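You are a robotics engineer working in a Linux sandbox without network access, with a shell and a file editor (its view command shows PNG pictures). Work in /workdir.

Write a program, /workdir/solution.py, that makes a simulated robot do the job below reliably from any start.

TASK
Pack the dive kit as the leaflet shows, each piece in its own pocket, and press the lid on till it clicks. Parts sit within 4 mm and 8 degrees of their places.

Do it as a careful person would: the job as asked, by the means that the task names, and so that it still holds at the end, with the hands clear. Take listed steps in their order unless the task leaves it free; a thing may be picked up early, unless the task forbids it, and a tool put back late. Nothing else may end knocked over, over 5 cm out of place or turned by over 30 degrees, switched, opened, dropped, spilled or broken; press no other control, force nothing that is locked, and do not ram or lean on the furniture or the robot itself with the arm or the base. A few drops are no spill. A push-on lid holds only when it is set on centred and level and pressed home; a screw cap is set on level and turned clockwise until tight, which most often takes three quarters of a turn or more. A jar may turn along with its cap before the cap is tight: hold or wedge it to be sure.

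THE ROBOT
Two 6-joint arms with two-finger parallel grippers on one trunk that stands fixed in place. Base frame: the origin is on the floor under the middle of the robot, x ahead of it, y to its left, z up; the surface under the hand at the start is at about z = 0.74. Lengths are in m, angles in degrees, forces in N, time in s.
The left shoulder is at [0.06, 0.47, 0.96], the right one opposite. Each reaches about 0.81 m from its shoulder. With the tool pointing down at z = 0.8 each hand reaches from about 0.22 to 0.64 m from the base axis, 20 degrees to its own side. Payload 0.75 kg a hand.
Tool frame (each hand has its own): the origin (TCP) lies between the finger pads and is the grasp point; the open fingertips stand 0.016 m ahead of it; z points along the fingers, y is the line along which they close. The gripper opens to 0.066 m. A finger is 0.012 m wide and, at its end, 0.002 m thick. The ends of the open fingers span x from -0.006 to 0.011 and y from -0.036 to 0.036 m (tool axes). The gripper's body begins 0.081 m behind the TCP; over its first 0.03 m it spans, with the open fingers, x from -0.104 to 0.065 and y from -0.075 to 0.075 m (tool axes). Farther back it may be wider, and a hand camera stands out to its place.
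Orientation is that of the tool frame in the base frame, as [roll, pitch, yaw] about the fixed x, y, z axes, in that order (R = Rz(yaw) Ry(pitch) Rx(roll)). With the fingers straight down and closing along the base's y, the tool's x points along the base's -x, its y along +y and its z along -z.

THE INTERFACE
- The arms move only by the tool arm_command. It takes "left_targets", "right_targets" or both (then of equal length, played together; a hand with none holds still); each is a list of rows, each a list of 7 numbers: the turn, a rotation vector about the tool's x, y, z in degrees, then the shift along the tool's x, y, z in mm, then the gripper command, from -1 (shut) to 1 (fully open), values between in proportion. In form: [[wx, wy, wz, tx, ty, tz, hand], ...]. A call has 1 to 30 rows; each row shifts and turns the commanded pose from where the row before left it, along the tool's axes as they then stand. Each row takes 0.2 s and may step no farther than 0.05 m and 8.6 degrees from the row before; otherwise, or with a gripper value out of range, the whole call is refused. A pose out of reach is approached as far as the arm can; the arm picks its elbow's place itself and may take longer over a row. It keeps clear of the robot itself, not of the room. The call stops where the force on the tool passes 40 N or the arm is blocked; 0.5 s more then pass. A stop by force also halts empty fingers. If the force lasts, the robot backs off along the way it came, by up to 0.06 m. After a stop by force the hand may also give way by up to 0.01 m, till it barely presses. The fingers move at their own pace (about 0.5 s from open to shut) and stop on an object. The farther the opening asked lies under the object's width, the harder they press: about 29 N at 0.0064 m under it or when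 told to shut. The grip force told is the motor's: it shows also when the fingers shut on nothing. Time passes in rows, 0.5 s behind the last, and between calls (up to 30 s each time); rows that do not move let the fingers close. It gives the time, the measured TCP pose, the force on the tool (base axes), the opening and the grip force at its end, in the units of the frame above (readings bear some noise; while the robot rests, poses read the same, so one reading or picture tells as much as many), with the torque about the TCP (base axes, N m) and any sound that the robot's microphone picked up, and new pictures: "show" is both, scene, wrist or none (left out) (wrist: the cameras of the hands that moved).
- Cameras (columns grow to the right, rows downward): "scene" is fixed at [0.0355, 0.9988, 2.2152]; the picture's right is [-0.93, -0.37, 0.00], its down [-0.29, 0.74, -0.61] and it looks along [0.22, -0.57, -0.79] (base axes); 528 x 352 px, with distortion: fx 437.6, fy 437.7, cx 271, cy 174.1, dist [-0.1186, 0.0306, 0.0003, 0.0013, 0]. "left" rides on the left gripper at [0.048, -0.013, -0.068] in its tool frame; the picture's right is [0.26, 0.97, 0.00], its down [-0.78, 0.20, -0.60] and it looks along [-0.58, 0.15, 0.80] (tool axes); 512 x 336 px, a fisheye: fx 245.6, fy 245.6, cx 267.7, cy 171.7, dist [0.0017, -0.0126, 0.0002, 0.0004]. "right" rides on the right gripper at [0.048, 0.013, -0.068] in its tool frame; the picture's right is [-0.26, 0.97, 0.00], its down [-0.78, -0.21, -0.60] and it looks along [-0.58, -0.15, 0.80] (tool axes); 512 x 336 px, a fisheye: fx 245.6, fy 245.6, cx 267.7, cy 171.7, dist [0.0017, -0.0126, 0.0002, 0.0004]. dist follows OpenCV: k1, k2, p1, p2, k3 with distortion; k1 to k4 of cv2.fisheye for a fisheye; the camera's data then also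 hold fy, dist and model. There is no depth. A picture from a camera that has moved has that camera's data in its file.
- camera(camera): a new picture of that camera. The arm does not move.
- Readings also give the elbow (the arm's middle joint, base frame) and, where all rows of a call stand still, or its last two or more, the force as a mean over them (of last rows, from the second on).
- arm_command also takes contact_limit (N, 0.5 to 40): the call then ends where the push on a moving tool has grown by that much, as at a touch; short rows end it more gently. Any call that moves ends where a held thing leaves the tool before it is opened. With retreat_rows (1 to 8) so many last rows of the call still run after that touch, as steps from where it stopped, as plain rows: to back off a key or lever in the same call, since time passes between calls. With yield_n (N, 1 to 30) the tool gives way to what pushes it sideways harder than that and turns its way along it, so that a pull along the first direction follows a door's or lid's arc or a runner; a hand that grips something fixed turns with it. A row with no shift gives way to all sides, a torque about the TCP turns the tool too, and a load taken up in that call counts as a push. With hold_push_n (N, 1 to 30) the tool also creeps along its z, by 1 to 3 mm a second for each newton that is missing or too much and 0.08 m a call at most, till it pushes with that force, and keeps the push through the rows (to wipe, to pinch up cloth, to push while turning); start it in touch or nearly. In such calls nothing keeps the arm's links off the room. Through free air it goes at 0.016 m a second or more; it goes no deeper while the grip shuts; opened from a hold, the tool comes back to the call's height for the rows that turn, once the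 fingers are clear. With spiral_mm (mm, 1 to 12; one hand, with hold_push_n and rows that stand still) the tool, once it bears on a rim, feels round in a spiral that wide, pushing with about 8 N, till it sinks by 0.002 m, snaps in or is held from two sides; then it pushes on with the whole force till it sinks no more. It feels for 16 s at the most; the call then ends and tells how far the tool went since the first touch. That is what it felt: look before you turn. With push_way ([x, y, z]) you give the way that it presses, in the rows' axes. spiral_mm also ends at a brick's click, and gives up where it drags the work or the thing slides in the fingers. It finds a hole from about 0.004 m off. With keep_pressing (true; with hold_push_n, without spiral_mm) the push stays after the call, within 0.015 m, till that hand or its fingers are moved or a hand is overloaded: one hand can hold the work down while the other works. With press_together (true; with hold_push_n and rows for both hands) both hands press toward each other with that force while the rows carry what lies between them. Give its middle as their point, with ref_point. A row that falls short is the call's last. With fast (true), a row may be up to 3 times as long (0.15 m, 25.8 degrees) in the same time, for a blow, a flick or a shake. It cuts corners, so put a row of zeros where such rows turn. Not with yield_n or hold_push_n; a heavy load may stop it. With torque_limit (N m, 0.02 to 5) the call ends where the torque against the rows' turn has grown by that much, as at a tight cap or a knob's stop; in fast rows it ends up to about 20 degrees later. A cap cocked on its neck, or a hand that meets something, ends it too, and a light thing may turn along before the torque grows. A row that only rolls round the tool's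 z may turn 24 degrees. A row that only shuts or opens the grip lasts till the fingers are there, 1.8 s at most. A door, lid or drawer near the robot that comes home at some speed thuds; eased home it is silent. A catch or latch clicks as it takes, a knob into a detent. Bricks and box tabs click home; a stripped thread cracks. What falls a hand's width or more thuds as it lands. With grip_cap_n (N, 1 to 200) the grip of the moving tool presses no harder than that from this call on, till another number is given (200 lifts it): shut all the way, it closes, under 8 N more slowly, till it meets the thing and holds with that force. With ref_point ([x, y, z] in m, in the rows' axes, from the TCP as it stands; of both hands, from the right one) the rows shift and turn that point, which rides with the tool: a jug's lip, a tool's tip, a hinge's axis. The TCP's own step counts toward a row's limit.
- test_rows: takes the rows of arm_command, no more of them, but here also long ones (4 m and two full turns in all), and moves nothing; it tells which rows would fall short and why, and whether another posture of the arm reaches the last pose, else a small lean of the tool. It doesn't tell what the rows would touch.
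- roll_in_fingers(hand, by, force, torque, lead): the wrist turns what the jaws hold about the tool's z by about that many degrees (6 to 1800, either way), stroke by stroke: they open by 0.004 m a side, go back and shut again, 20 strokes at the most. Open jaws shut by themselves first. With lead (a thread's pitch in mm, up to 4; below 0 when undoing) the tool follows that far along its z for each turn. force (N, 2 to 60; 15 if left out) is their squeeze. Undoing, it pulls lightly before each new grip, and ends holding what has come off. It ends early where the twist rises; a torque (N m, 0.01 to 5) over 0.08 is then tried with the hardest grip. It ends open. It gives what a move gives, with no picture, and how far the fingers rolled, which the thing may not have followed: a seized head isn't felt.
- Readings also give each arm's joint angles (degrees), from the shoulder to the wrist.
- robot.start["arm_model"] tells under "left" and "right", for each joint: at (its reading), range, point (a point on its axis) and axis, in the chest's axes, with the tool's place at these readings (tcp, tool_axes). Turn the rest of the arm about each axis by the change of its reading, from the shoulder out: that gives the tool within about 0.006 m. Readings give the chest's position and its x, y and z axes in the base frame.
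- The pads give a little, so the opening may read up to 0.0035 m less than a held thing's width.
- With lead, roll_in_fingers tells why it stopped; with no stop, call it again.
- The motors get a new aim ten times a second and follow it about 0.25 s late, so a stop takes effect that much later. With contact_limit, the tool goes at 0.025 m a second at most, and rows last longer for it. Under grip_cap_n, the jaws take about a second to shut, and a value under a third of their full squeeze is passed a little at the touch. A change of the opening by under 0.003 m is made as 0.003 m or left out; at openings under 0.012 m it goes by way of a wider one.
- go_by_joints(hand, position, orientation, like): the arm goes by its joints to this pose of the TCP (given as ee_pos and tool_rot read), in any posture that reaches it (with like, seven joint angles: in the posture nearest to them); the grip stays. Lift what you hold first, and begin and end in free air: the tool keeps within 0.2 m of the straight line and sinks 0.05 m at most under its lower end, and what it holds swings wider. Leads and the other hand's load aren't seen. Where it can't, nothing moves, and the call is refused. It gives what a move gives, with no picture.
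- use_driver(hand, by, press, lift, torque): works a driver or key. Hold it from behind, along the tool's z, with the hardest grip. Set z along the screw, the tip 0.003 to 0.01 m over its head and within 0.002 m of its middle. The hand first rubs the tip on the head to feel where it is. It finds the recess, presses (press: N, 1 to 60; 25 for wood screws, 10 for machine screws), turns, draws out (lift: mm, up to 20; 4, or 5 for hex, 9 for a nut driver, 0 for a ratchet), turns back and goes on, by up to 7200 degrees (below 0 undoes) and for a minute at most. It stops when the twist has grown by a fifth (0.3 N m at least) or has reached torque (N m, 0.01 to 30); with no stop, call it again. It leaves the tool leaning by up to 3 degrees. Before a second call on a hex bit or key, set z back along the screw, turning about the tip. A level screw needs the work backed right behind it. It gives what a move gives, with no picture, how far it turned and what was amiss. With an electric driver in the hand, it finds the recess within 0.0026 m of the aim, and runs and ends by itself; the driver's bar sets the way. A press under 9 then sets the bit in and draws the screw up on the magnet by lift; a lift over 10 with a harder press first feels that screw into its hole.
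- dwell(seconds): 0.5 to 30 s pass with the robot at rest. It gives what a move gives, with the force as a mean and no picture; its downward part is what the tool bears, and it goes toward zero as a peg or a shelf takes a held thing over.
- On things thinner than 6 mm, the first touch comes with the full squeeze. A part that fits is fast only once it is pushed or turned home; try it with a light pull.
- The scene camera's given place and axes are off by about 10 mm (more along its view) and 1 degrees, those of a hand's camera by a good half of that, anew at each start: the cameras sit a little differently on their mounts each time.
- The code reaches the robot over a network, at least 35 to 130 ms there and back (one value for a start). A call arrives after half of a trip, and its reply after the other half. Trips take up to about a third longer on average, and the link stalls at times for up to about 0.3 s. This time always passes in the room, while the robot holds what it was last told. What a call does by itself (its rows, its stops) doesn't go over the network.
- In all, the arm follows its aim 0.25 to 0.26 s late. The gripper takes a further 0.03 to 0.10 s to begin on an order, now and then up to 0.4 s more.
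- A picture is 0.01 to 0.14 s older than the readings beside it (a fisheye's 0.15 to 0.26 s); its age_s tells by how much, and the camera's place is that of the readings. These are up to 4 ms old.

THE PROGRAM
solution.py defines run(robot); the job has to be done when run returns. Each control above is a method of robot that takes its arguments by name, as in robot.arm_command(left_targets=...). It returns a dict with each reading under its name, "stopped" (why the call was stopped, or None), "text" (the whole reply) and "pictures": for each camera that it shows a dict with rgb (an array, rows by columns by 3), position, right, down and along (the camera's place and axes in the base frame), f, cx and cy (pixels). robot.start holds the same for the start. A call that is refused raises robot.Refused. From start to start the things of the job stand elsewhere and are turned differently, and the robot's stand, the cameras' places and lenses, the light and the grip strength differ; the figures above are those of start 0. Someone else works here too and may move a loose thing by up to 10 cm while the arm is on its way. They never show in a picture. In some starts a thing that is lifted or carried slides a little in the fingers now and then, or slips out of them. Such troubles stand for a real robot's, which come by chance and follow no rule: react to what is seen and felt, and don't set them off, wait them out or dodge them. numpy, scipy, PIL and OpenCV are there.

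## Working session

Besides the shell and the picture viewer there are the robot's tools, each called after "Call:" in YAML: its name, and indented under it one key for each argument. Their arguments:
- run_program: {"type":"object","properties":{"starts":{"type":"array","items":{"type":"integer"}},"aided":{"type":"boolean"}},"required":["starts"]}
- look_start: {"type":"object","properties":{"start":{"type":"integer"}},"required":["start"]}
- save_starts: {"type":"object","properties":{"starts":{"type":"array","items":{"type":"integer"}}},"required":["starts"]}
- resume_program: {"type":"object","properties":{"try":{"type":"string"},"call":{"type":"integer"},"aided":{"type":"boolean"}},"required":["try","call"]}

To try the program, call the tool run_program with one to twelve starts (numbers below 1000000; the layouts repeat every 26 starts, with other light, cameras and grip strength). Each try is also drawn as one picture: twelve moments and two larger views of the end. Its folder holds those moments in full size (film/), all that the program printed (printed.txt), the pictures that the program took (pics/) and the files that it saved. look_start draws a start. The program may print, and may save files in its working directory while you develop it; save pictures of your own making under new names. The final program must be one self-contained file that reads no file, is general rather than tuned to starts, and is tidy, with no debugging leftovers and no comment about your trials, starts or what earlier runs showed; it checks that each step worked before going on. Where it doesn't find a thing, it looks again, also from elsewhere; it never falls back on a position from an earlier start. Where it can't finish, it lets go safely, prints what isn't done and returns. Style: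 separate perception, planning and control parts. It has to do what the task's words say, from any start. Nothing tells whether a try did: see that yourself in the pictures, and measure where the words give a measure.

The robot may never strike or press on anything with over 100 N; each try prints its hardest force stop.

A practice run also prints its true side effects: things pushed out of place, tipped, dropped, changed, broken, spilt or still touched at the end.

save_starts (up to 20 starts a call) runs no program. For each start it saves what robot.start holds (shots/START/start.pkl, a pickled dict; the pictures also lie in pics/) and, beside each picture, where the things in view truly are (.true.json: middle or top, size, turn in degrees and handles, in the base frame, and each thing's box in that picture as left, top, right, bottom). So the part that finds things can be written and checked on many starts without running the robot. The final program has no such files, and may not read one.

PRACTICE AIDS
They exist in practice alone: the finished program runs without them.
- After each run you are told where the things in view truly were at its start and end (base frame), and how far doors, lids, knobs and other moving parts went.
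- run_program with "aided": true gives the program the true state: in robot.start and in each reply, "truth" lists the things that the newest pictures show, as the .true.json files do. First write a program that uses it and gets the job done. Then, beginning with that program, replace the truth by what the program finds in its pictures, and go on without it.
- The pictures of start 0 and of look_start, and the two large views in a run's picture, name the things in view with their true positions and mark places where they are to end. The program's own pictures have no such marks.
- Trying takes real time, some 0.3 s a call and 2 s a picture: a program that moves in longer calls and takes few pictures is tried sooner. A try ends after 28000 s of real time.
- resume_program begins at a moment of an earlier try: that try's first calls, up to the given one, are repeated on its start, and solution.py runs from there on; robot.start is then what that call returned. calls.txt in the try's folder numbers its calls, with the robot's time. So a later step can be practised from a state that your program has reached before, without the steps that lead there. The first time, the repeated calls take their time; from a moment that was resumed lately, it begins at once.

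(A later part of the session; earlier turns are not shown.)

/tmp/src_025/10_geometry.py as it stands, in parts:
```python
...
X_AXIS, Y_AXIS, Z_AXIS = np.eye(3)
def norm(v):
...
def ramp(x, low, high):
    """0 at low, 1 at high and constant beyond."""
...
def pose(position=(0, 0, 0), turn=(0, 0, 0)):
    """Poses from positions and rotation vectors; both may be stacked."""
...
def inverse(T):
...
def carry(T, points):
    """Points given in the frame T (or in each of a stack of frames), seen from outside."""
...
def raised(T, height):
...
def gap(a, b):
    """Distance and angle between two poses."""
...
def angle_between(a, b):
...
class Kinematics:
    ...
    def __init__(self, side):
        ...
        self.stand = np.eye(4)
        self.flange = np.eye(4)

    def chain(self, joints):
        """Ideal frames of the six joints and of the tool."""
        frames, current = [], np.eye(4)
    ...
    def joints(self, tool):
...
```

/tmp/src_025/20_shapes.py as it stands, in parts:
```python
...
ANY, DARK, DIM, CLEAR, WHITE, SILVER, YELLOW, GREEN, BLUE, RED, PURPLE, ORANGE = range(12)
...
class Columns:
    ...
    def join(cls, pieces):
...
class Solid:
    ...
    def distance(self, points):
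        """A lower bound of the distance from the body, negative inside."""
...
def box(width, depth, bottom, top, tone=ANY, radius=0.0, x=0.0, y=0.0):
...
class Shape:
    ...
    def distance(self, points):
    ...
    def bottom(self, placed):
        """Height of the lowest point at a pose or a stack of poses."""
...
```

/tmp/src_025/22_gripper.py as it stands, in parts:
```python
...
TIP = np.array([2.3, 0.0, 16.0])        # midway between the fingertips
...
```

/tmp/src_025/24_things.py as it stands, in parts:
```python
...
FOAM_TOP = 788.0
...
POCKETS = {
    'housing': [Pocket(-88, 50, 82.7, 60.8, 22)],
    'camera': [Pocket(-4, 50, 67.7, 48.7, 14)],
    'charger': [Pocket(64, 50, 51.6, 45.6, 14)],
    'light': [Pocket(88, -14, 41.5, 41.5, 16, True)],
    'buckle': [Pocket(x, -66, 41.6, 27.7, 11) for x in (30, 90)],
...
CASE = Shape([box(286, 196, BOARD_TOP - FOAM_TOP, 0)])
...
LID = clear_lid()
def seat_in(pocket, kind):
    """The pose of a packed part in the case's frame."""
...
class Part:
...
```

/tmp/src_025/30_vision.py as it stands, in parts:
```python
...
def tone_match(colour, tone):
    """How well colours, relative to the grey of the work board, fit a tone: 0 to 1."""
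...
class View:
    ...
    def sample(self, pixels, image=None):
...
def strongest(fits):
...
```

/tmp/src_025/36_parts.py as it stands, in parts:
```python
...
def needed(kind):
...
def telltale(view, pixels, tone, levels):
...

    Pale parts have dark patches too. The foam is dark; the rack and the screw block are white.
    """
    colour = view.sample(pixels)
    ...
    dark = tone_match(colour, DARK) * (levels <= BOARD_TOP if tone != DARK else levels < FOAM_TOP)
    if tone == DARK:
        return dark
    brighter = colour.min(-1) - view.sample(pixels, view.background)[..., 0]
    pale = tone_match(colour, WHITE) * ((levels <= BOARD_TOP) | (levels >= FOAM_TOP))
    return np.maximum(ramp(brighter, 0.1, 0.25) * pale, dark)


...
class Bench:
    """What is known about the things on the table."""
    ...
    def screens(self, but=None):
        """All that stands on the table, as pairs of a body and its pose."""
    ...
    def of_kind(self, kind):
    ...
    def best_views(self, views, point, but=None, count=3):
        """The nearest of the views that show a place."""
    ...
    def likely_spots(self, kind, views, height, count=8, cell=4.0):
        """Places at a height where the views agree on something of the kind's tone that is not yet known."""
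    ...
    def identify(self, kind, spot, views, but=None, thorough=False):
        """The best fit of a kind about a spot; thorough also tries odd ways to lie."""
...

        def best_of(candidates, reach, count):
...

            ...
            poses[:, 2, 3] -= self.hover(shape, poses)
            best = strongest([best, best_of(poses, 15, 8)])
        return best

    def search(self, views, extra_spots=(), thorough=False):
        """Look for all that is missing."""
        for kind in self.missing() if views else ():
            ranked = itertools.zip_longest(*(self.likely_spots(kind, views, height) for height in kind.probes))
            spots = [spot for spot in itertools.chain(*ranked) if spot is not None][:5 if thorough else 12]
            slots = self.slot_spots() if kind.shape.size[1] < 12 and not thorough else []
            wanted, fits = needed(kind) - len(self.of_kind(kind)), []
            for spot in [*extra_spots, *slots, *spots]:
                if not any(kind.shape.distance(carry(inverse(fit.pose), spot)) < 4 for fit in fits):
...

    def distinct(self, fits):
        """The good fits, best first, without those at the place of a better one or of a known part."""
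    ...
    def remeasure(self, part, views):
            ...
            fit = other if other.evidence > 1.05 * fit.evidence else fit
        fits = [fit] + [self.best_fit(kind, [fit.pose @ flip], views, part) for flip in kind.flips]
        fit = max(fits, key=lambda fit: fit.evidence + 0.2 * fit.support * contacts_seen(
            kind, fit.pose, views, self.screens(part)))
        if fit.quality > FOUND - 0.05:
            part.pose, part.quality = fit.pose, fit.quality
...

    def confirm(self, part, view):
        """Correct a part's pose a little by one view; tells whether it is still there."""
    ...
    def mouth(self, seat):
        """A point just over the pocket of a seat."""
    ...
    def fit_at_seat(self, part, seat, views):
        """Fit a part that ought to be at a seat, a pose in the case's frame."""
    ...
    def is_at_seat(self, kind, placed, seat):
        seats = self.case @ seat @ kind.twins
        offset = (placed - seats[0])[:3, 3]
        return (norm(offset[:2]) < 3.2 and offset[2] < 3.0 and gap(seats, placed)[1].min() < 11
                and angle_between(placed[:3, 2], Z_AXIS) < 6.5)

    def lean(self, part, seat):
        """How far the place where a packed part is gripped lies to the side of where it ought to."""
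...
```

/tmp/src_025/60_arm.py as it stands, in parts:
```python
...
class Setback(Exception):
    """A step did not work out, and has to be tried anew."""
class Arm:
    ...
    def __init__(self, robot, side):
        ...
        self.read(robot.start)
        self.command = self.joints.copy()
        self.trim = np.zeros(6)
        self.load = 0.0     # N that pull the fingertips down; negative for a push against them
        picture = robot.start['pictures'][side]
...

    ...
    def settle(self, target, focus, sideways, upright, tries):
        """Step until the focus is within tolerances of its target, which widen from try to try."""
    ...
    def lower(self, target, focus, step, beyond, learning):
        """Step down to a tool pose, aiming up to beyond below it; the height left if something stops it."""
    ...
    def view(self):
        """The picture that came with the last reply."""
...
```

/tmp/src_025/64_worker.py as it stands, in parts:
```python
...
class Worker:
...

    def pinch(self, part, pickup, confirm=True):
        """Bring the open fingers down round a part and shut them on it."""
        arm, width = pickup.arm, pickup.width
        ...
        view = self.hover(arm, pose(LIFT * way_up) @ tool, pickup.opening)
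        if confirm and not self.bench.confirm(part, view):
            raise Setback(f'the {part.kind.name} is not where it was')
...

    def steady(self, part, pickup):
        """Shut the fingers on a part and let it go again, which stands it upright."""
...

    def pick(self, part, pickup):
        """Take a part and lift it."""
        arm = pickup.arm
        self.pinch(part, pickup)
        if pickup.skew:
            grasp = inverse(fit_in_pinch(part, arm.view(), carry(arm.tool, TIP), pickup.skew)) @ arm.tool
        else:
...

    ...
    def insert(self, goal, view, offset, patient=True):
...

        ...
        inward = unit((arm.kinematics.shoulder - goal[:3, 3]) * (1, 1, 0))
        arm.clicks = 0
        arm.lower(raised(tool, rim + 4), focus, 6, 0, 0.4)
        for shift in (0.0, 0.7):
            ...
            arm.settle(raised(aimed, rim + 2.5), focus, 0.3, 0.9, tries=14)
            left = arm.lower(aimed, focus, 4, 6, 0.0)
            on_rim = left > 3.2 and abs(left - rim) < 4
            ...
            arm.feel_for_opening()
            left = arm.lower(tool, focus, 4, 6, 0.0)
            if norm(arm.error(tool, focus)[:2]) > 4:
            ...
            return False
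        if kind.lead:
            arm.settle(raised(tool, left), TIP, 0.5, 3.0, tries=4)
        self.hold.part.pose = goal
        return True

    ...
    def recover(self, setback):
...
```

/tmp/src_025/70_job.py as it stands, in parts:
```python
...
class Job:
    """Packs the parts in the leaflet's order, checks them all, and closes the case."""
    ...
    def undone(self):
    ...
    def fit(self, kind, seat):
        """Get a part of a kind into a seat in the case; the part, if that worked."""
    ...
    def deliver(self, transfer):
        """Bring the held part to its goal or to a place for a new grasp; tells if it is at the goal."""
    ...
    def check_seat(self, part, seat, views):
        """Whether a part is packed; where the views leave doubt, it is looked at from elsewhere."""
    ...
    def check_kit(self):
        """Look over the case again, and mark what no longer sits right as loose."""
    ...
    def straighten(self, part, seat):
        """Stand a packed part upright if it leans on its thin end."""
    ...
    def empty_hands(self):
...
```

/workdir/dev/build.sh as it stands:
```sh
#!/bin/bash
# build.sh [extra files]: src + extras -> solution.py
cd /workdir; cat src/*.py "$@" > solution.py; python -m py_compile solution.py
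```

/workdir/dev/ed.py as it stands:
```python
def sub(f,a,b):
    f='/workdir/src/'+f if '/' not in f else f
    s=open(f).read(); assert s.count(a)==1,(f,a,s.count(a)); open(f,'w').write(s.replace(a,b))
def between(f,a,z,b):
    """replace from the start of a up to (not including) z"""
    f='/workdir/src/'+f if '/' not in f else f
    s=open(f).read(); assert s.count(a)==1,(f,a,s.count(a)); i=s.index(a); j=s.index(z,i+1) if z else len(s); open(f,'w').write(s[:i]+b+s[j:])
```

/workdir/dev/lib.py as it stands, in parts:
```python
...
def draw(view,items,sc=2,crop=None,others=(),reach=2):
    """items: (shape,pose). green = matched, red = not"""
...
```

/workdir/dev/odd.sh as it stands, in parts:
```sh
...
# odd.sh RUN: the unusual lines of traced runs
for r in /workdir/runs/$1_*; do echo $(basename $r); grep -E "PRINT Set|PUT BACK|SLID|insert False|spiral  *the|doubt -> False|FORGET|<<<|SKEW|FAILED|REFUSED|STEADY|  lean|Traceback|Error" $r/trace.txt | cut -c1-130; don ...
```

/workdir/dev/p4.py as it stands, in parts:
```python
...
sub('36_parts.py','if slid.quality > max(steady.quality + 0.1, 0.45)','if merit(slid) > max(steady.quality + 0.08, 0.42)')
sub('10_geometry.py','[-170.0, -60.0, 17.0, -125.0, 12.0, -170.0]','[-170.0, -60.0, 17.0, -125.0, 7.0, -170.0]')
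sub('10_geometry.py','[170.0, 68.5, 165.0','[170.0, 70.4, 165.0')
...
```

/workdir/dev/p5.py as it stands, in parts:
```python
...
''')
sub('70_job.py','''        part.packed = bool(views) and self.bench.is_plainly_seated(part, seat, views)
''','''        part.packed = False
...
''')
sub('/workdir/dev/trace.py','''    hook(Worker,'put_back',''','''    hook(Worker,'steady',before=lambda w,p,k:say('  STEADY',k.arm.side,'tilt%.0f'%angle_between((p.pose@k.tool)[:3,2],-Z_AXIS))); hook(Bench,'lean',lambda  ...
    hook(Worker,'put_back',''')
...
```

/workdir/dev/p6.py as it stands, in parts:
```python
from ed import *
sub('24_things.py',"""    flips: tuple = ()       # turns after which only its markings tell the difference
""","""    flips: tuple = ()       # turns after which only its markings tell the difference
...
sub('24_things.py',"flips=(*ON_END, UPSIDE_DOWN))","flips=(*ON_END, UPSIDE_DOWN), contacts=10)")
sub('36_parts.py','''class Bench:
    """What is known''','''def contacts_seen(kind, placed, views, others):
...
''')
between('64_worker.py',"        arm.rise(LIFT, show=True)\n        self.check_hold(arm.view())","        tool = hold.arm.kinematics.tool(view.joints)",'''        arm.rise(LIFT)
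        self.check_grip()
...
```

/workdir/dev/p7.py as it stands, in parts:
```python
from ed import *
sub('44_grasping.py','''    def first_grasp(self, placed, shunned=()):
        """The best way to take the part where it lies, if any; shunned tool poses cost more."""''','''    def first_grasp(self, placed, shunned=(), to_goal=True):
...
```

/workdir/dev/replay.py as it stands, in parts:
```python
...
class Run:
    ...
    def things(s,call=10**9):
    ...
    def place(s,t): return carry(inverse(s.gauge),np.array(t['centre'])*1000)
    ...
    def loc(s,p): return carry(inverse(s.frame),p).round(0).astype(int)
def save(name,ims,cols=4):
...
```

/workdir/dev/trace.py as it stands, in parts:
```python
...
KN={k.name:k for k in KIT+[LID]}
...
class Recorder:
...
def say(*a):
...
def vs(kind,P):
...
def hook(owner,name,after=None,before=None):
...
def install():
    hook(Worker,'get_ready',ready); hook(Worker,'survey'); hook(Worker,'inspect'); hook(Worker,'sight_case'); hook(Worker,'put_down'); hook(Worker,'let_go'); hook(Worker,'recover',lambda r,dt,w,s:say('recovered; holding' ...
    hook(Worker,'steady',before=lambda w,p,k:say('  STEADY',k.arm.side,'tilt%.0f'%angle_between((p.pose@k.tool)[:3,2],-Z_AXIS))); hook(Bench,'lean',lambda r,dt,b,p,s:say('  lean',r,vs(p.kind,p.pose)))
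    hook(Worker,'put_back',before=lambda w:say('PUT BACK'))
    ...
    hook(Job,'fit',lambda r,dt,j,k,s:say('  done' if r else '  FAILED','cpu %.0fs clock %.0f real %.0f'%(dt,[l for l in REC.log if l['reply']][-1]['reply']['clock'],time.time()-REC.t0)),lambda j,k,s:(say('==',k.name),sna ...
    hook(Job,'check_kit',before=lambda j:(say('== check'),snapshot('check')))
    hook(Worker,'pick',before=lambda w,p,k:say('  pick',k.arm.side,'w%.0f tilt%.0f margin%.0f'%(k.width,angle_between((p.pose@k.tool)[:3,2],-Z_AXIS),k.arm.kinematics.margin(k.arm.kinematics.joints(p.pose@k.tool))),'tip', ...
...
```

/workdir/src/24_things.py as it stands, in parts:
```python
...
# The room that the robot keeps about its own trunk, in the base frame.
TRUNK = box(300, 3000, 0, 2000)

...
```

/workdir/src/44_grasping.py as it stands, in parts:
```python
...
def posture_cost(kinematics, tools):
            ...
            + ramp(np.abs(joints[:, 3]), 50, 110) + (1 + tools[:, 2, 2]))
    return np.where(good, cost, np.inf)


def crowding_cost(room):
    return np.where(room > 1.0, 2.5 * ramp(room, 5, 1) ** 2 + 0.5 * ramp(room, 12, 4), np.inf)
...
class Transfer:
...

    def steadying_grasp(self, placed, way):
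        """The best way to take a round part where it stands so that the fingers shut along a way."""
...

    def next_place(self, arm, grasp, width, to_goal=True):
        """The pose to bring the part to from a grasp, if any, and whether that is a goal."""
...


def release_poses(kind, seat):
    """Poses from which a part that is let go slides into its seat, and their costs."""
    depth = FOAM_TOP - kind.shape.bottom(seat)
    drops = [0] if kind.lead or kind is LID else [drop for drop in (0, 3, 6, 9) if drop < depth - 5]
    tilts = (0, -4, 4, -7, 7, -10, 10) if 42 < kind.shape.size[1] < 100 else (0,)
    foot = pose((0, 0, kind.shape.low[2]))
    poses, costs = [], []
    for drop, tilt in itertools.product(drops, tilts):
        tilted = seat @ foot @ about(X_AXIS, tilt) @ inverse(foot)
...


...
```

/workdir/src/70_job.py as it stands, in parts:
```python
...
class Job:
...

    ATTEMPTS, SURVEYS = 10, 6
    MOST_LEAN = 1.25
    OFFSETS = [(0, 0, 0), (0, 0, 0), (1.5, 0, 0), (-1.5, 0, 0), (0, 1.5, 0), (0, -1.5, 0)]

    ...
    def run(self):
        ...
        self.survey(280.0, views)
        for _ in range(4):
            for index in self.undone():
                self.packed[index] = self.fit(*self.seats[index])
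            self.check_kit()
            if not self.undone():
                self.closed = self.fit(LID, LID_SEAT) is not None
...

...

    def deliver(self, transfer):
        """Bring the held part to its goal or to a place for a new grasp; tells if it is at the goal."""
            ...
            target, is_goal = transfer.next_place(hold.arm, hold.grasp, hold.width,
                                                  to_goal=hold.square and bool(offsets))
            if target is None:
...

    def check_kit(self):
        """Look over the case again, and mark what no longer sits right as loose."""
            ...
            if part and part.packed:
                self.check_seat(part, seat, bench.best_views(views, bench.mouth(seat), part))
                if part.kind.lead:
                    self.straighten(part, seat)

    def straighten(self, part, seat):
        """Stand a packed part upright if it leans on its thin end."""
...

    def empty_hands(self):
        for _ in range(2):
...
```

View /workdir/view/foam.png

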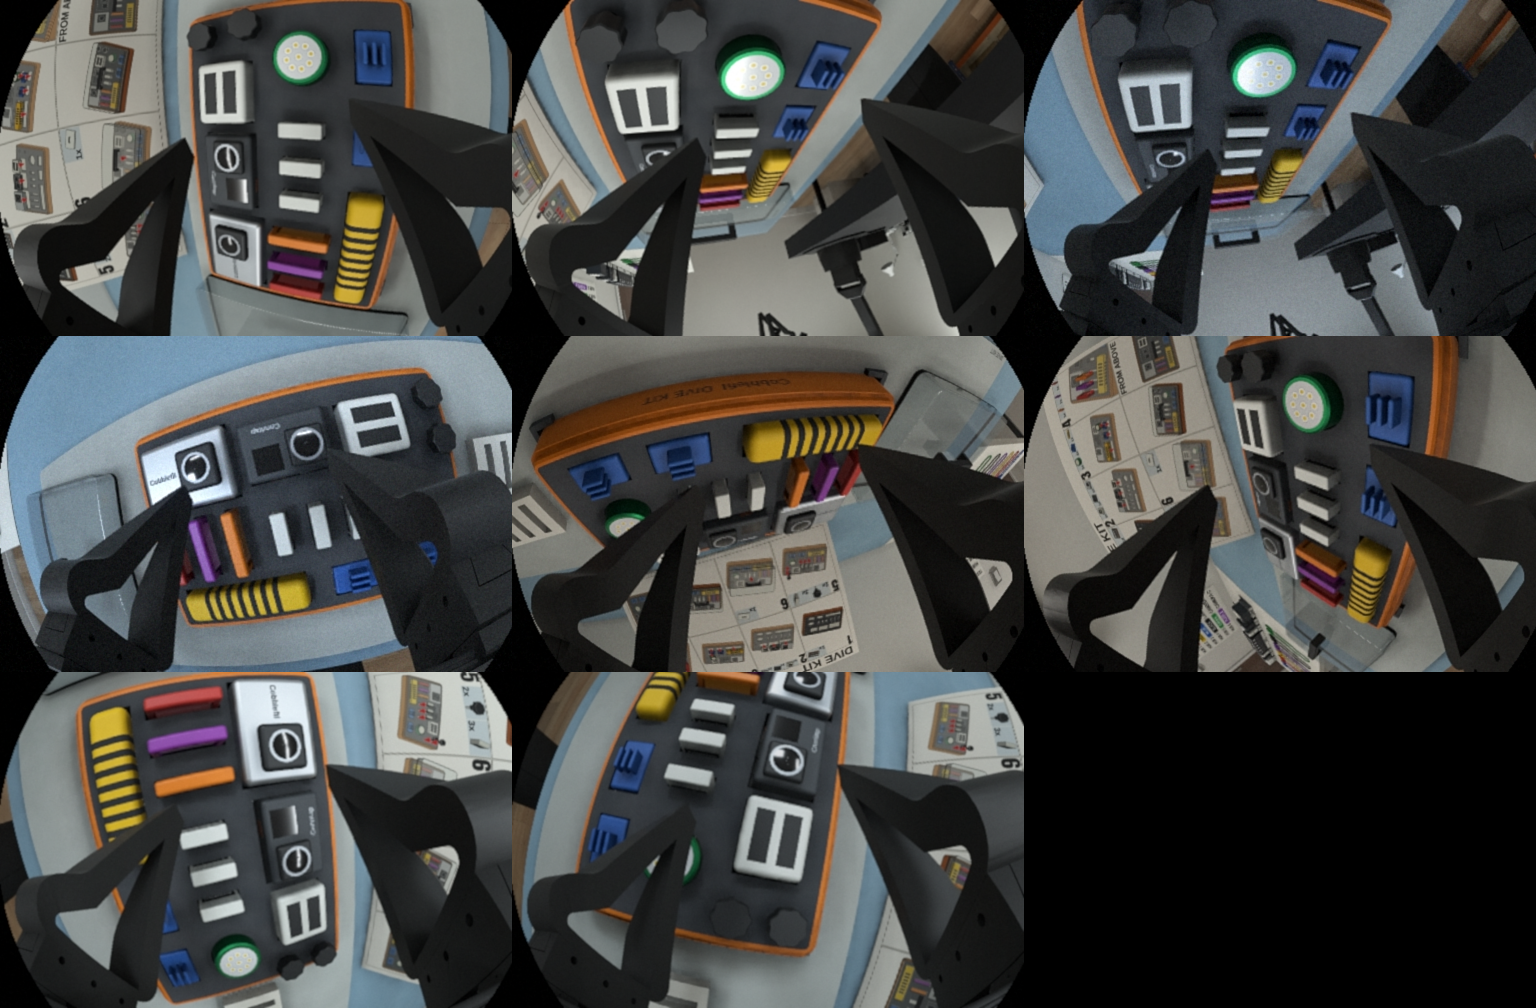

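```bash
cd /workdir/dev; cat > p8.py <<'EOF'
from ed import *
sub('24_things.py','TRUNK = box(300, 3000, 0, 2000)','TRUNK = box(344, 3000, 0, 2000)')
sub('10_geometry.py','''        self.flange = np.eye(4)

    def chain''','''        self.flange = np.eye(4)
        self.denied = []    # joint values that the robot would not go to

    def chain''')
sub('44_grasping.py','''    return np.where(good, cost, np.inf)


def crowding''','''    for denied in kinematics.denied:
        cost += 10 * ramp(np.abs(joints - denied).max(1), 25, 10)
    return np.where(good, cost, np.inf)


def crowding''')
sub('60_arm.py','''                self.command = self.joints.copy()
                raise Setback(self.reply['stopped'] or 'a pose was out of reach')
''','''                if not self.reply['stopped']:
                    self.kinematics.denied.append(self.command)
                self.command = self.joints.copy()
                raise Setback(self.reply['stopped'] or 'a pose was out of reach')
''')
# screws
between('44_grasping.py','    def steadying_grasp','    def next_place','')
sub('44_grasping.py','''    """Poses from which a part that is let go slides into its seat, and their costs."""
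    depth = FOAM_TOP - kind.shape.bottom(seat)
    drops = [0] if kind.lead or kind is LID else [drop for drop in (0, 3, 6, 9) if drop < depth - 5]
''','''    """Poses from which a part that is let go slides into its seat, and their costs.

    A thin end is kept off the pocket's floor, where it would stick and leave the part leaning.
    """
    depth = FOAM_TOP - kind.shape.bottom(seat)
    drops = [4] if kind.lead else [0] if kind is LID else [drop for drop in (0, 3, 6, 9) if drop < depth - 5]
''')
between('64_worker.py','    def steady(','    def pick(','')
sub('64_worker.py','''    def pinch(self, part, pickup, confirm=True):
        """Bring the open fingers down round a part and shut them on it."""''','''    def pinch(self, part, pickup):
        """Bring the open fingers down round a part and shut them on it."""''')
sub('64_worker.py','''        if confirm and not self.bench.confirm(part, view):''','''        if not part.packed and not self.bench.confirm(part, view):''')
sub('64_worker.py','''        self.pinch(part, pickup)
        if pickup.skew:''','''        self.pinch(part, pickup)
        part.packed = False
        if pickup.skew:''')
sub('64_worker.py','''        arm.clicks = 0
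        arm.lower(raised(tool, rim + 4)''','''        beyond = 1 if kind.lead else 6
        arm.clicks = 0
        arm.lower(raised(tool, rim + 4)''')
sub('64_worker.py','left = arm.lower(aimed, focus, 4, 6, 0.0)','left = arm.lower(aimed, focus, 4, beyond, 0.0)')
sub('64_worker.py','left = arm.lower(tool, focus, 4, 6, 0.0)','left = arm.lower(tool, focus, 4, beyond, 0.0)')
sub('64_worker.py','''        if kind.lead:
            arm.settle(raised(tool, left), TIP, 0.5, 3.0, tries=4)
''','''        if kind.lead and left < -2:
            arm.settle(tool, TIP, 0.5, 2.0, tries=4)
''')
sub('36_parts.py','''        seats = self.case @ seat @ kind.twins
        offset = (placed - seats[0])[:3, 3]
        return (norm(offset[:2]) < 3.2 and offset[2] < 3.0 and gap(seats, placed)[1].min() < 11
                and angle_between(placed[:3, 2], Z_AXIS) < 6.5)
''','''        """Whether a pose is down in a pocket; a part on a thin end may still lean there."""
        seats = self.case @ seat @ kind.twins
        offset, leeway = (placed - seats[0])[:3, 3], 10 if kind.lead else 0
        return (norm(offset[:2]) < 3.2 and offset[2] < 3.0 and gap(seats, placed)[1].min() < 11 + leeway
                and angle_between(placed[:3, 2], Z_AXIS) < 6.5 + leeway)
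''')
sub('36_parts.py','''            best = strongest([best, best_of(poses, 15, 8)])
        return best
''','''            best = strongest([best, best_of(poses, 15, 8)])
        for seat in self.hidden_seats(kind) if views else ():
            if norm((self.mouth(seat) - spot)[:2]) < 15:
                best = strongest([best, self.fit_at_seat(but or Part(kind, self.case @ seat), seat, views)])
        return best

    @staticmethod
    def hidden_seats(kind):
        """The seats in which a part stands as it can nowhere else, and hardly shows against the foam."""
        return [seat_in(pocket, kind) for pocket in POCKETS[kind.name]] if kind.lead else []
''')
sub('36_parts.py','''            for spot in [*extra_spots, *slots, *spots]:''','''            for spot in [*extra_spots, *slots, *spots, *map(self.mouth, self.hidden_seats(kind))]:''')
between('70_job.py','    def straighten','    def empty_hands','''    def take_out_leaning(self, part, seat):
        """If a packed part leans on its thin end, lay it on the board to be packed anew."""
        worker, bench = self.worker, self.bench
        if not self.check_seat(part, seat, []) or norm(bench.lean(part, seat)) < self.MOST_LEAN:
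            return
        part.pose = pose(0.5 * bench.lean(part, seat)) @ bench.case @ seat
        transfer = self.transfer(part, seat)
        pickup = transfer.first_grasp(part.pose, to_goal=False)
        try:
            if pickup:
                worker.pick(part, pickup)
                self.deliver(transfer, to_goal=False)
        except Setback as setback:
            part.packed = False
            worker.recover(setback)
            self.empty_hands()

''')
sub('70_job.py','''                self.check_seat(part, seat, bench.best_views(views, bench.mouth(seat), part))
                if part.kind.lead:
                    self.straighten(part, seat)
''','''                if part.kind.lead and strict:
                    self.take_out_leaning(part, seat)
                else:
                    self.check_seat(part, seat, bench.best_views(views, bench.mouth(seat), part))
''')
sub('70_job.py','def check_kit(self):','def check_kit(self, strict):')
sub('70_job.py','''        for _ in range(4):
            for index in self.undone():
                self.packed[index] = self.fit(*self.seats[index])
            self.check_kit()
''','''        for rounds_left in reversed(range(self.ROUNDS)):
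            for index in self.undone():
                self.packed[index] = self.fit(*self.seats[index])
            self.check_kit(strict=rounds_left > 1)
''')
sub('70_job.py','''    ATTEMPTS, SURVEYS = 10, 6
    MOST_LEAN = 1.25''','''    ROUNDS, ATTEMPTS, SURVEYS = 5, 10, 6
    MOST_LEAN = 1.95''')
sub('70_job.py','def deliver(self, transfer):','def deliver(self, transfer, to_goal=True):')
sub('70_job.py','to_goal=hold.square and bool(offsets))','to_goal and hold.square and bool(offsets))')
sub('/workdir/dev/trace.py',"""    hook(Worker,'steady',before=lambda w,p,k:say('  STEADY',k.arm.side,'tilt%.0f'%angle_between((p.pose@k.tool)[:3,2],-Z_AXIS))); hook(Bench,'lean',lambda r,dt,b,p,s:say('  lean',r,vs(p.kind,p.pose)))""","""    hook(Bench,'lean',lambda r,dt,b,p,s:say('  lean %.1f'%norm(r),'REDO' if norm(r)>=Job.MOST_LEAN else '',vs(p.kind,p.pose)))""")
sub('/workdir/dev/trace.py',"before=lambda j:(say('== check')","before=lambda j,strict:(say('== check')")
EOF
python p8.py; cd ..; dev/build.sh dev/trace.py; sed -i 's/|STEADY|  lean|/|REDO|/' dev/odd.sh; cat dev/data.py | head -40
cat > dev/x11.py <<'EOF'
from replay import *
import os
# screw-seat fit quality on empty and filled pockets
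K=KN['screw']; seats=Bench.hidden_seats(K)
for d in sorted(glob.glob('/workdir/runs/025_*'))[:12]:
    R=Run(os.path.basename(d)); cs=[m for m in R.marks if m['label']=='fit screw'][0]; cc=[m for m in R.marks if m['label']=='check'][0]
    out=[]
    for m,views in ((R.marks[1],R.views('',1,R.marks[1]['call'])[6:]),(cs,R.views('',cs['call']-120,cs['call'])),(cc,R.views('inspect',cc['call']+1)[:4]),(cc,R.views('inspect',cc['call']+1))):
        b=R.bench(m=m); b.parts=[p for p in b.parts if p.kind is not K]
        q=[]
        for s in seats:
            f=b.identify(K,b.mouth(s),views); g=b.fit_at_seat(Part(K,b.case@s),s,b.best_views(views,b.mouth(s)) or views[:1]); q.append('%.2f/%.2f'%(f.quality,g.quality))
        out.append(' '.join(q))
    print(d[-7:],' | '.join(out),flush=True)
EOF
cd dev; python x11.py
```

```text
import sys; sys.path.insert(0,'/workdir/dev')
from lib import *
class FakeRobot:
    def __init__(s,start): s.start=start
def load(run,verbose=True):
    """returns log, calibrated arms, case pose (gauge = truth), and a function giving the view of a log entry"""
    log=pickle.load(open(f'/workdir/runs/{run}/log.pkl','rb')); st=log[0]['reply']; arms={h:Arm(FakeRobot(st),h) for h in ('left','right')}
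    red=np.array([t for t in st['truth'] if t['name']=='red filter'][0]['centre'])*1000; case=pose((red[0]+10,red[1]+240,FOAM_TOP),(0,0,-90))
    def pics(tag,h): return [l for l in log[1:] if l['tag'].startswith(tag) and h in l['reply'].get('pictures',{})]
    def view(l,h): arms[h].read(l['reply']); return arms[h].view()
    for h,a in arms.items():
        nom=a.mount; q=0; a.mount=find_mount(a.lens,a.mount,[(l['reply']['pictures'][h]['rgb'],l['reply'][h+'_gripper_width']*1000) for l in pics('finger',h)])
        Q=[]
        for l in pics('case',h):
            v=view(l,h); f=acquire_case(v,case); Q.append(f.quality)
            if f.quality>0.6: a.sightings.append(Sighting(v,f))
        if verbose: print(h,'mount',twist_between(nom,a.mount),round(q,2),'case',np.array(Q))
    _,m=calibrate(list(arms.values()),case)
    if verbose: print('misfit',m); [print(h,a.kinematics.offsets,twist_between(pose(a.kinematics.shoulder),a.kinematics.stand@pose(a.kinematics.shoulder)),twist_between(np.eye(4),a.kinematics.flange)) for h,a in arms.items()]
    return log,arms,case,pics,view
def topview(v,z,x0=250,x1=850,y0=-750,y1=100,cell=1.0):
    X,Y=np.meshgrid(np.arange(x1,x0,-cell),np.arange(y1,y0,-cell),indexing='ij'); px=v.pixels(np.dstack([X,Y,0*X+z]).reshape(-1,3)).reshape(X.shape+(2,))
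    im=cv2.remap(bgr(v),px.astype(np.float32),None,cv2.INTER_CUBIC); im[~v.usable(px)]=0
    for x in range(-1000,1000,50):
        r=int((x1-x)/cell); c=int((y1-x)/cell); cv2.line(im,(0,r),(12,r),(0,255,255)); cv2.line(im,(c,0),(c,12),(0,255,255))
        cv2.putText(im,str(x),(14,r+4),0,0.35,(0,0,255)); cv2.putText(im,str(x),(c-14,24),0,0.35,(0,0,255))
    return im
def views():
    D=pickle.load(open('/workdir/dev/views.pkl','rb'))
    for d in D.values():
        for v in d['survey']+d['lid']+d['case']+[v for t,V in d['parts'] for v in V]: v.colour=v.colour.astype(np.float32)
    return D
def crop(v,p,size,px=300):
    """pinhole re-rendering looking at p, z up"""
    e=v.camera[:3,3]; z=unit(p-e); x=unit(np.cross(z,Z_AXIS)); y=np.cross(z,x); g=np.linspace(-size/2,size/2,px)
    P=p+g[None,:,None]*x+g[:,None,None]*y; u=v.pixels(P.reshape(-1,3)).reshape(px,px,2).astype(np.float32)
    return cv2.remap((np.clip(v.colour[...,::-1]/1.55,0,1)**0.7*255).astype(np.uint8),u,None,cv2.INTER_CUBIC)
def face(v,P,origin,ex,ey,w,h,sc=5):
    g=np.arange(-w/2,w/2,1/sc); k=np.arange(h/2,-h/2,-1/sc); X=np.array(origin)+g[None,:,None]*np.array(ex)+k[:,None,None]*np.array(ey)
    u=v.pixels(carry(P,X.reshape(-1,3))).reshape(X.shape[:2]+(2,)).astype(np.float32)
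start13 0.00/0.13 0.00/0.05 | 0.00/0.18 0.00/0.10 | 0.70/0.70 0.79/0.79 | 0.60/0.60 0.64/0.64
start15 0.31/0.18 0.00/0.05 | 0.36/0.06 0.35/0.07 | 0.79/0.79 0.72/0.72 | 0.71/0.71 0.44/0.48
start16 0.30/0.17 0.00/0.07 | 0.40/0.19 0.45/0.10 | 0.74/0.74 0.71/0.71 | 0.76/0.76 0.70/0.70
start17 0.32/0.12 0.00/0.14 | 0.41/0.26 0.43/0.14 | 0.72/0.84 0.68/0.83 | 0.64/0.64 0.60/0.60
start18 0.00/0.04 0.00/0.09 | 0.32/0.10 0.00/0.02 | 0.51/0.70 0.77/0.77 | 0.76/0.76 0.81/0.81
start19 0.35/0.17 0.00/0.23 | 0.37/0.11 0.00/0.17 | 0.76/0.76 0.76/0.76 | 0.78/0.78 0.74/0.74
start20 0.00/0.09 0.34/0.06 | 0.39/0.14 0.36/0.20 | 0.73/0.73 0.73/0.73 | 0.57/0.57 0.71/0.71
start21 0.00/0.14 0.00/0.00 | 0.54/0.09 0.00/0.11 | 0.90/0.90 0.77/0.77 | 0.90/0.90 0.77/0.77
start22 0.00/0.11 0.00/0.05 | 0.56/0.13 0.53/0.17 | 0.72/0.72 0.76/0.76 | 0.72/0.72 0.76/0.76
start23 0.00/0.09 0.00/0.07 | 0.00/0.04 0.00/0.08 | 0.63/0.63 0.53/0.65 | 0.57/0.57 0.41/0.41
start24 0.37/0.18 0.35/0.12 | 0.42/0.19 0.00/0.07 | 0.45/0.62 0.63/0.63 | 0.55/0.55 0.61/0.61
start25 0.30/0.11 0.00/0.00 | 0.34/0.12 0.43/0.17 | 0.87/0.87 0.83/0.83 | 0.87/0.87 0.83/0.83
```

```bash
cd /workdir/dev; grep -n "hidden_seats" ../src/*.py; cat > p9.py <<'EOF'
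from ed import *
between('36_parts.py','''        for seat in self.hidden_seats(kind) if views else ():''','''    def search(''','''        return best

    def standing_fits(self, kind, views, but=None):
        """Fits in the pockets of a part with a thin end, which stands only there and hardly shows on the foam."""
        fits = []
        for seat in [seat_in(pocket, kind) for pocket in POCKETS[kind.name]] if kind.lead else ():
            near = self.best_views(views, self.mouth(seat), but)
            if near:
                fit = self.fit_at_seat(but or Part(kind, self.case @ seat), seat, near)
                fits.append(replace(fit, quality=fit.quality + 0.15 * (fit.shown > 0.3)))
        return fits

''')
sub('36_parts.py','''*slots, *spots, *map(self.mouth, self.hidden_seats(kind))]:''','''*slots, *spots]:''')
sub('36_parts.py','''            wanted, fits = needed(kind) - len(self.of_kind(kind)), []
''','''            wanted, fits = needed(kind) - len(self.of_kind(kind)), self.distinct(self.standing_fits(kind, views))
''')
sub('36_parts.py','''for flip in kind.flips]
        fit = max(fits''','''for flip in kind.flips]
        if CASE.distance(carry(inverse(self.case), part.pose[:3, 3])) < 20:
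            fits += [fit for fit in self.standing_fits(kind, views, part) if gap(fit.pose, part.pose)[0] < 20]
        fit = max(fits''')
sub('36_parts.py','''    Pale parts have dark patches too. The foam is dark; the rack and the screw block are white.
''','''    Pale parts have dark patches too. The foam is dark, and only the shaded sides of a dark part
    are darker still; the rack and the screw block are white.
''')
sub('36_parts.py','''    if tone == DARK:
        return dark
    brighter = colour.min(-1) - view.sample(pixels, view.background)[..., 0]
''','''    brighter = colour.min(-1) - view.sample(pixels, view.background)[..., 0]
    if tone == DARK:
        return np.where(levels == FOAM_TOP, 0.7 * ramp(brighter, -0.05, -0.12) * tone_match(colour, DARK), dark)
''')
EOF
python p9.py; cd ..; dev/build.sh dev/trace.py; grep -n -A25 "FORGET" runs/025_start18/trace.txt | cut -c1-150 | head -70; cat dev/lib.py | head -30
```

```text
../src/36_parts.py:235:        for seat in self.hidden_seats(kind) if views else ():
../src/36_parts.py:241:    def hidden_seats(kind):
../src/36_parts.py:252:            for spot in [*extra_spots, *slots, *spots, *map(self.mouth, self.hidden_seats(kind))]:
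50: 121 FORGET camera [399  87 -30] err[79.7 60.6 -6. ] yaw-61.8 tilt56/0 <<<
51- 121 recovered; holding False
52- 125 search 12s 3 views {} missing ['camera']
53- 125 search 80s 3 views {'thorough': True} missing ['camera']
54- 139 search 12s 12 views {'thorough': False} missing ['camera']
55- 139 search 62s 12 views {'thorough': True} missing ['camera']
56- 139 PRINT Setback: the camera cannot be found
57- 140 recovered; holding False
58- 155 search 8s 12 views {'thorough': False} missing ['camera']
59- 155 search 75s 12 views {'thorough': True} missing ['camera']
60- 155 PRINT Setback: the camera cannot be found
61- 156 recovered; holding False
62- 171 search 10s 12 views {'thorough': False} missing ['camera']
63- 171 search 50s 12 views {'thorough': True} missing []
64- 171    found camera 0.65 [-344 -228  -25] err[-415.   718.4    7.9] yaw0.0 tilt90/170 <<<
65- 174   seen False 0.65 19s [-344 -228  -25] err[-415.   718.4    7.9] yaw0.0 tilt90/170 <<<
66: 174 FORGET camera [-344 -228  -25] err[-415.   718.4    7.9] yaw0.0 tilt90/170 <<<
67- 177 search 1s 3 views {} missing ['camera']
68- 177 search 35s 3 views {'thorough': True} missing ['camera']
69- 190 search 12s 12 views {'thorough': False} missing ['camera']
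70- 190 search 103s 12 views {'thorough': True} missing ['camera']
71- 204 search 12s 12 views {'thorough': False} missing ['camera']
72- 204 search 50s 12 views {'thorough': True} missing []
73- 204    found camera 0.69 [374 187 -34] err[ 0.2 -0.4 -1.1] yaw0.0 tilt174/170
74- 206   seen True 0.69 1s [375 186 -33] err[-0.8 -1.1  0.2] yaw0.0 tilt180/170 <<<
75- 206   pick right w46 tilt30 margin16 tip [ 0. -0.  1.] 
76- 210   confirm True err[-0.5 -0.8 -0.2] yaw0.0 tilt180/170 <<<
77- 217   to [ 180 -146   -7] tilt90/60
78- 220     hand q0.71 shown0.75  w-0.8 [ 0.8 -0.1  0.5 -0.3 -0.1  0.5] err[ 0.1 -0.5  0. ] yaw0.0 tilt90/100 <<<
79- 226     lower left 1.4 [-0.9 -1.  -1.4 -0.  -0.   0.3]
80- 232   seen True 0.86 0s [ 183 -140   -7] err[0.6 0.2 0.2] yaw0.0 tilt90/90
81- 232   pick left w46 tilt45 margin12 tip [0. 0. 1.] 
82- 235   confirm True err[0.5 0.3 0.4] yaw0.0 tilt90/90
83- 243   to [-4 50  8] tilt0/45
84- 246     hand q0.84 shown0.79  w-0.8 [-0.1  0.1 -0.3  0.2 -0.1 -0.1] err[-0.7 -0.5  0.6] yaw0.1 tilt1/1
85- 261     lower left -2.2 [-0.6 -0.1  2.2 -0.3  0.3  0. ]
86- 261     insert True (0, 0, 0)
87- 264   seat camera 1 q0.79 shown1.00 off [ 0.7 -0.2  0.6] err[-0.3 -0.2  1.1] yaw-0.3 tilt0/0
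88- 264   done cpu 578s clock 1021 real 1393
89- 264 == charger
90- 264   seen False 0.93 0s [324 265 -34] err[ 0.  -0.2 -0. ] yaw-0.5 tilt0/0
91: 264 FORGET charger [324 265 -34] err[ 0.  -0.2 -0. ] yaw-0.5 tilt0/0
92- 268 search 1s 3 views {} missing []
93- 268    found charger 0.95 [324 265 -34] err[-0.5  0.1  0.3] yaw-0.4 tilt0/0
94- 270   seen True 0.99 0s [324 265 -34] err[ 0.1 -0.1 -0. ] yaw-0.5 tilt0/0
95- 270   pick right w44 tilt45 margin6 tip [-16.   0.   5.] 
96- 272   confirm True err[-0.5 -0.   0.1] yaw-0.4 tilt0/0
97- 280   to [64 50  3] tilt0/45
98- 282     hand q0.94 shown0.86  w-1.1 [-1.9  0.  -0.9  0.  -0.  -0.2] err[ 0.3 -1.   0.2] yaw-0.1 tilt1/0
99- 293     lower left -2.3 [0.1 0.1 2.3 0.2 0.  0.2]
100- 293     insert True (0, 0, 0)
101- 296   seat charger 1 q0.96 shown0.81 off [0.5 0.1 0.5] err[-0.5 -0.9  0.5] yaw-0.2 tilt0/0
102- 296   done cpu 7s clock 1088 real 1444
103- 296 == light
104- 298   seen True 0.84 0s [458 135 -25] err[ 0.1 -0.2  0.2] yaw0.0 tilt0/0
105- 298   pick right w40 tilt10 margin18 tip [-0.  -0.   6.5] 
106- 300   confirm True err[-0.1 -0.2  0.4] yaw0.0 tilt0/0
107- 309   to [ 88 -14  -1] tilt0/10
108- 311     hand q0.76 shown0.81  w-1.5 [ 0.5 -0.2  0.  -0.2  0.1  0. ] err[ 0.3 -0.3 -0.1] yaw0.0 tilt0/0
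109- 325     lower left 0.3 [-1.  -1.2 -0.3 -0.3  0.1  0.1]
110- 325     insert True (0, 0, 0)
111- 328   seat light 1 q0.89 shown0.75 off [0.5 0.6 0.2] err[-0.5 -0.4  0.2] yaw0.0 tilt1/0
112- 328   done cpu 3s clock 1138 real 1489
113- 328 == buckle
114- 330   seen True 0.91 0s [ 127 -155  -27] err[ 0.  -0.1  0.1] yaw-0.5 tilt0/0
115- 330   pick right w16 tilt15 margin23 tip [0.  0.  5.8] 
116- 332   confirm True err[0.1 0.  0.5] yaw-0.5 tilt0/0
"""dev helper: exec all src modules into this namespace"""
import glob, pickle, sys, os, time
for _f in sorted(glob.glob('/workdir/src/*.py')):
    exec(compile(open(_f).read(), _f, 'exec'), globals())
np.set_printoptions(suppress=True, precision=2, linewidth=170)
sys.path.insert(0,'/workdir/dev')
from mont import mont
def read_pose(r,h):
    T=pose(np.array(r[h+'_ee_pos'])*1000); T[:3,:3]=Rotation.from_euler('xyz',r[h+'_tool_rot'],degrees=True).as_matrix(); return T
def pic_pose(p):
    T=pose(np.array(p['position'])*1000); T[:3,:3]=Rotation.from_matrix(np.array([p['right'],p['down'],p['along']]).T).as_matrix(); return T
NOM={'right':pose((47.8,12.7,-68.3)),'left':pose((47.8,-12.7,-68.3))}
NOM['right'][:3,:3]=Rotation.from_matrix([[-.2563,-.7758,-.5766],[.9666,-.2057,-.1528],[0,-.5965,.8026]]).as_matrix()
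NOM['left'][:3,:3]=Rotation.from_matrix([[.2559,-.7757,-.5769],[.9667,.2055,.1525],[0,-.5967,.8024]]).as_matrix()
def bgr(view): return np.clip(view.colour[...,::-1]*165,0,255).astype(np.uint8).copy()
def visible_contour(view, shape, placed, others=()):
    contour = shape.contour(carry(inverse(placed), view.camera[:3, 3]),placed[2,:3]); points = carry(placed, contour.point)
    return contour[view.usable(view.pixels(points)) & ~hidden(view, points, others)]
def draw(view,items,sc=2,crop=None,others=(),reach=2):
    """items: (shape,pose). green = matched, red = not"""
    im=bgr(view); im[~view.clear]=im[~view.clear]*0.7+[30,0,30]
    im=cv2.resize(im,None,fx=sc,fy=sc,interpolation=cv2.INTER_CUBIC); U=[]
    for sh,P in items:
        c=visible_contour(view,sh,P,others); m=match_edges(view,sh,P,reach,others); r=m.residuals(view,P)[0]
        good={tuple(p.round(3)) for p,e,w in zip(m.point,r,m.weight) if abs(e)<1 and w>0.15}
        for p,u,ce in zip(c.point,view.pixels(carry(P,c.point)),c.certain):
            U.append(u); cv2.circle(im,tuple((((u+0.5)*sc-0.5)*8).round().astype(int)),6,((0,255,0) if ce else (255,255,0)) if tuple(p.round(3)) in good else ((0,0,255) if ce else (255,0,255)),-1,cv2.LINE_AA,3)
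    if crop:
        cc=(np.min(U,0)+np.max(U,0))/2 if U else np.array([256,168]); im=cv2.getRectSubPix(im,(int(crop*sc),int(crop*sc)),tuple((cc*sc).round().astype(float)))
    return im
```

```bash
cd /workdir/dev; sed -n 1,50p ../runs/025_start18/trace.txt | cut -c1-150; cat > x12.py <<'EOF'
from replay import *
R=Run('025_start18'); K=KN['camera']
b=R.bench(121); b.parts=[p for p in b.parts if p.kind is not K]
t=[t for t in R.things(204) if 'camera' in t['name']][-1]; P=R.place(t); print(t,R.loc(P))
ims=[]
for lo,hi in((122,125),(126,139),(141,155),(157,171)):
    V=R.views('',lo,hi)
    print(lo,[ (h,[tuple(R.loc(s)[:2]) for s in b.likely_spots(K,V,h)]) for h in K.probes])
    f=b.identify(K,P+(0,0,8),V,thorough=True); print('  identify at truth q%.2f'%f.quality,R.loc(f.pose[:3,3]),angle_between(f.pose[:3,2],Z_AXIS))
    for v in b.best_views(V,P)[:3]: ims.append(draw(v,[(K.shape,f.pose)],2,crop=200,others=b.screens()))
save('c18',ims,4)
EOF
python x12.py
```

```text
   9 find_case q0.95 2.5s [515.1  36.7 783. ]
  22 find_case q0.94 3.0s [509.4  40.5 794.7]
  31 ready 12s [10, 10] case [509.7  25.9 788. ] gauge [0.3 4.1 0.  0.  0.  0.3] [array([-0.4,  0.1, -0.2,  2.3, -0.3, -2.9]), array([ 0.2, -0.4, -0.3
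  31 leaflet True [-24 206 -48] 2
  45 search 157s 30 views {'thorough': False} missing []
  45    found float 0.87 [ 277 -153  -26] err[ 0.  -0.3  0.1] yaw0.3 tilt0/0
  45    found light 0.77 [458 135 -25] err[ 0.1 -0.5  0.2] yaw0.0 tilt0/0
  45    found buckle 0.94 [ 452 -163  -27] err[0.3 0.1 0.1] yaw-0.5 tilt0/0
  45    found buckle 0.85 [ 127 -155  -27] err[-0.2  0.2  0. ] yaw-0.1 tilt0/0
  45    found red filter 0.94 [240 -10 -14] err[ 0.2 -0.2  0.4] yaw0.1 tilt0/0
  45    found purple filter 0.91 [270  -9 -14] err[ 0.9 -0.3  0.4] yaw-0.0 tilt0/0
  45    found orange filter 0.93 [210 -10 -14] err[-0.3 -0.3  0.1] yaw0.5 tilt0/0
  45    found lid 0.94 [-324  -51   -9] err[0.2 0.3 0.4] yaw-0.3 tilt0/0
  45    found housing 0.90 [228 128 -20] err[ 0.4 -0.3  0. ] yaw0.3 tilt0/0
  45    found camera 0.91 [460   7 -25] err[ 0.3 -0.3  0.4] yaw-0.4 tilt0/0
  45    found charger 0.93 [326 259 -34] err[0.3 0.  0. ] yaw-0.4 tilt0/0
  45    found screw 0.91 [363 -79 -28] err[ 0.3 -0.7 -0.5] yaw0.0 tilt90/90
  45    found screw 0.87 [508 -84 -26] err[ 0.3 -0.2  0.2] yaw0.0 tilt180/180
  45    found battery 0.93 [  59 -198  -31] err[ 0.1  0.2 -0. ] yaw0.2 tilt0/0
  45    found battery 0.92 [375 -10 -19] err[ 0.2 -0.1  0. ] yaw0.9 tilt0/0
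  45    found battery 0.90 [345 -10 -19] err[ 0.5 -0.   0. ] yaw0.4 tilt0/0
  45 == housing
  47   seen True 0.88 0s [228 128 -20] err[ 0.4 -0.2  0.2] yaw-0.1 tilt0/0
  47   pick right w58 tilt25 margin13 tip [-0. -0.  2.] 
  50   confirm True err[-0.  -0.1  0.8] yaw0.1 tilt1/0
  59   to [ -30 -146  -20] tilt0/25
  61     hand q0.60 shown0.90  w-0.5 [-1.2 -0.3  1.  -0.6 -0.7  1.2] err[-0.2  1.7  0.2] yaw-0.8 tilt1/1
  66     lower left 1.3 [-1.3 -2.  -1.3 -0.5  0.3  0. ]
  71   seen True 0.82 1s [ -30 -145  -20] err[0.2 0.1 0.3] yaw-0.1 tilt0/0
  71   pick left w58 tilt15 margin33 tip [-0. -0. -1.] 
  74   confirm False err[ -8.8 -29.9   0.3] yaw0.9 tilt0/0 <<<
  74 PRINT Setback: the housing is not where it was
  76 recovered; holding False
  78   seen True 0.90 6s [ -60 -136  -20] err[-0.3 -0.1  0.4] yaw-0.3 tilt0/0
  78   pick left w33 tilt20 margin34 tip [15.2 -0.  12.6] 
  82   confirm True err[-0.6 -0.7  0.6] yaw-0.0 tilt1/0
  89   to [-88  50  -2] tilt0/20
  91     hand q0.94 shown0.76  w0.0 [ 1.5  0.1  0.4 -0.   0.3  0. ] err[ 0.2 -0.3  1.3] yaw0.1 tilt1/1
 102     lower left 1.0 [-2.3  1.7 -1.   0.5  0.5  0.2]
 102     insert True (0, 0, 0)
 105   seat housing 1 q0.98 shown0.89 off [ 1.1 -1.1  0.6] err[ 0.1 -0.1  0.6] yaw0.1 tilt1/0
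 105   done cpu 25s clock 315 real 403
 105 == camera
 108   seen True 0.97 0s [460   7 -24] err[ 0.  -0.2  0.7] yaw-0.3 tilt0/0
 108   pick right w46 tilt40 margin15 tip [17. -0.  1.] 
 111   confirm True err[-0.2 -0.1  0.6] yaw-0.3 tilt0/0
 118   to [-4 48 10] tilt7/40
 119 STOPPED stopped in row 16 (right hand): the held thing left the tool; the commanded pose is now the measured one
 119 PRINT Setback: stopped in row 16 (right hand): the held thing left the tool; the commanded pose is now the measured one
 121 FORGET camera [399  87 -30] err[79.7 60.6 -6. ] yaw-61.8 tilt56/0 <<<
{'name': 'kit camera', 'centre': [0.697, -0.344, 0.755], 'size': [0.066, 0.046, 0.031], 'yaw': 29.0, 'tilt': 170, 'foot_top_z': [0.734, 0.776]} [374 187 -33]
122 [(20, [(np.int64(378), np.int64(185)), (np.int64(486), np.int64(-71)), (np.int64(238), np.int64(-215)), (np.int64(118), np.int64(69)), (np.int64(490), np.int64(121)), (np.int64(390), np.int64(-43)), (np.int64(322), np.int64(-123)), (np.int64(138), np.int64(1))])]
  identify at truth q0.48 [375 187 -28] 6.849726953571069
126 [(20, [(np.int64(370), np.int64(205)), (np.int64(382), np.int64(161)), (np.int64(478), np.int64(-215)), (np.int64(26), np.int64(9)), (np.int64(-10), np.int64(1)), (np.int64(266), np.int64(-215)), (np.int64(54), np.int64(45)), (np.int64(50), np.int64(-55))])]
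  identify at truth q0.55 [374 187 -33] 170.12372704689994
141 [(20, [(np.int64(378), np.int64(185)), (np.int64(-22), np.int64(29)), (np.int64(98), np.int64(25)), (np.int64(62), np.int64(29)), (np.int64(78), np.int64(-39)), (np.int64(-94), np.int64(-79)), (np.int64(-74), np.int64(-27)), (np.int64(-106), np.int64(-35))])]
  identify at truth q0.48 [375 187 -28] 7.035592697758614
157 [(20, [(np.int64(370), np.int64(205)), (np.int64(386), np.int64(161)), (np.int64(-378), np.int64(-215)), (np.int64(-6), np.int64(29)), (np.int64(34), np.int64(33)), (np.int64(-86), np.int64(-47)), (np.int64(-138), np.int64(-215)), (np.int64(50), np.int64(-35))])]
  identify at truth q0.54 [374 187 -33] 169.81341039939042
```

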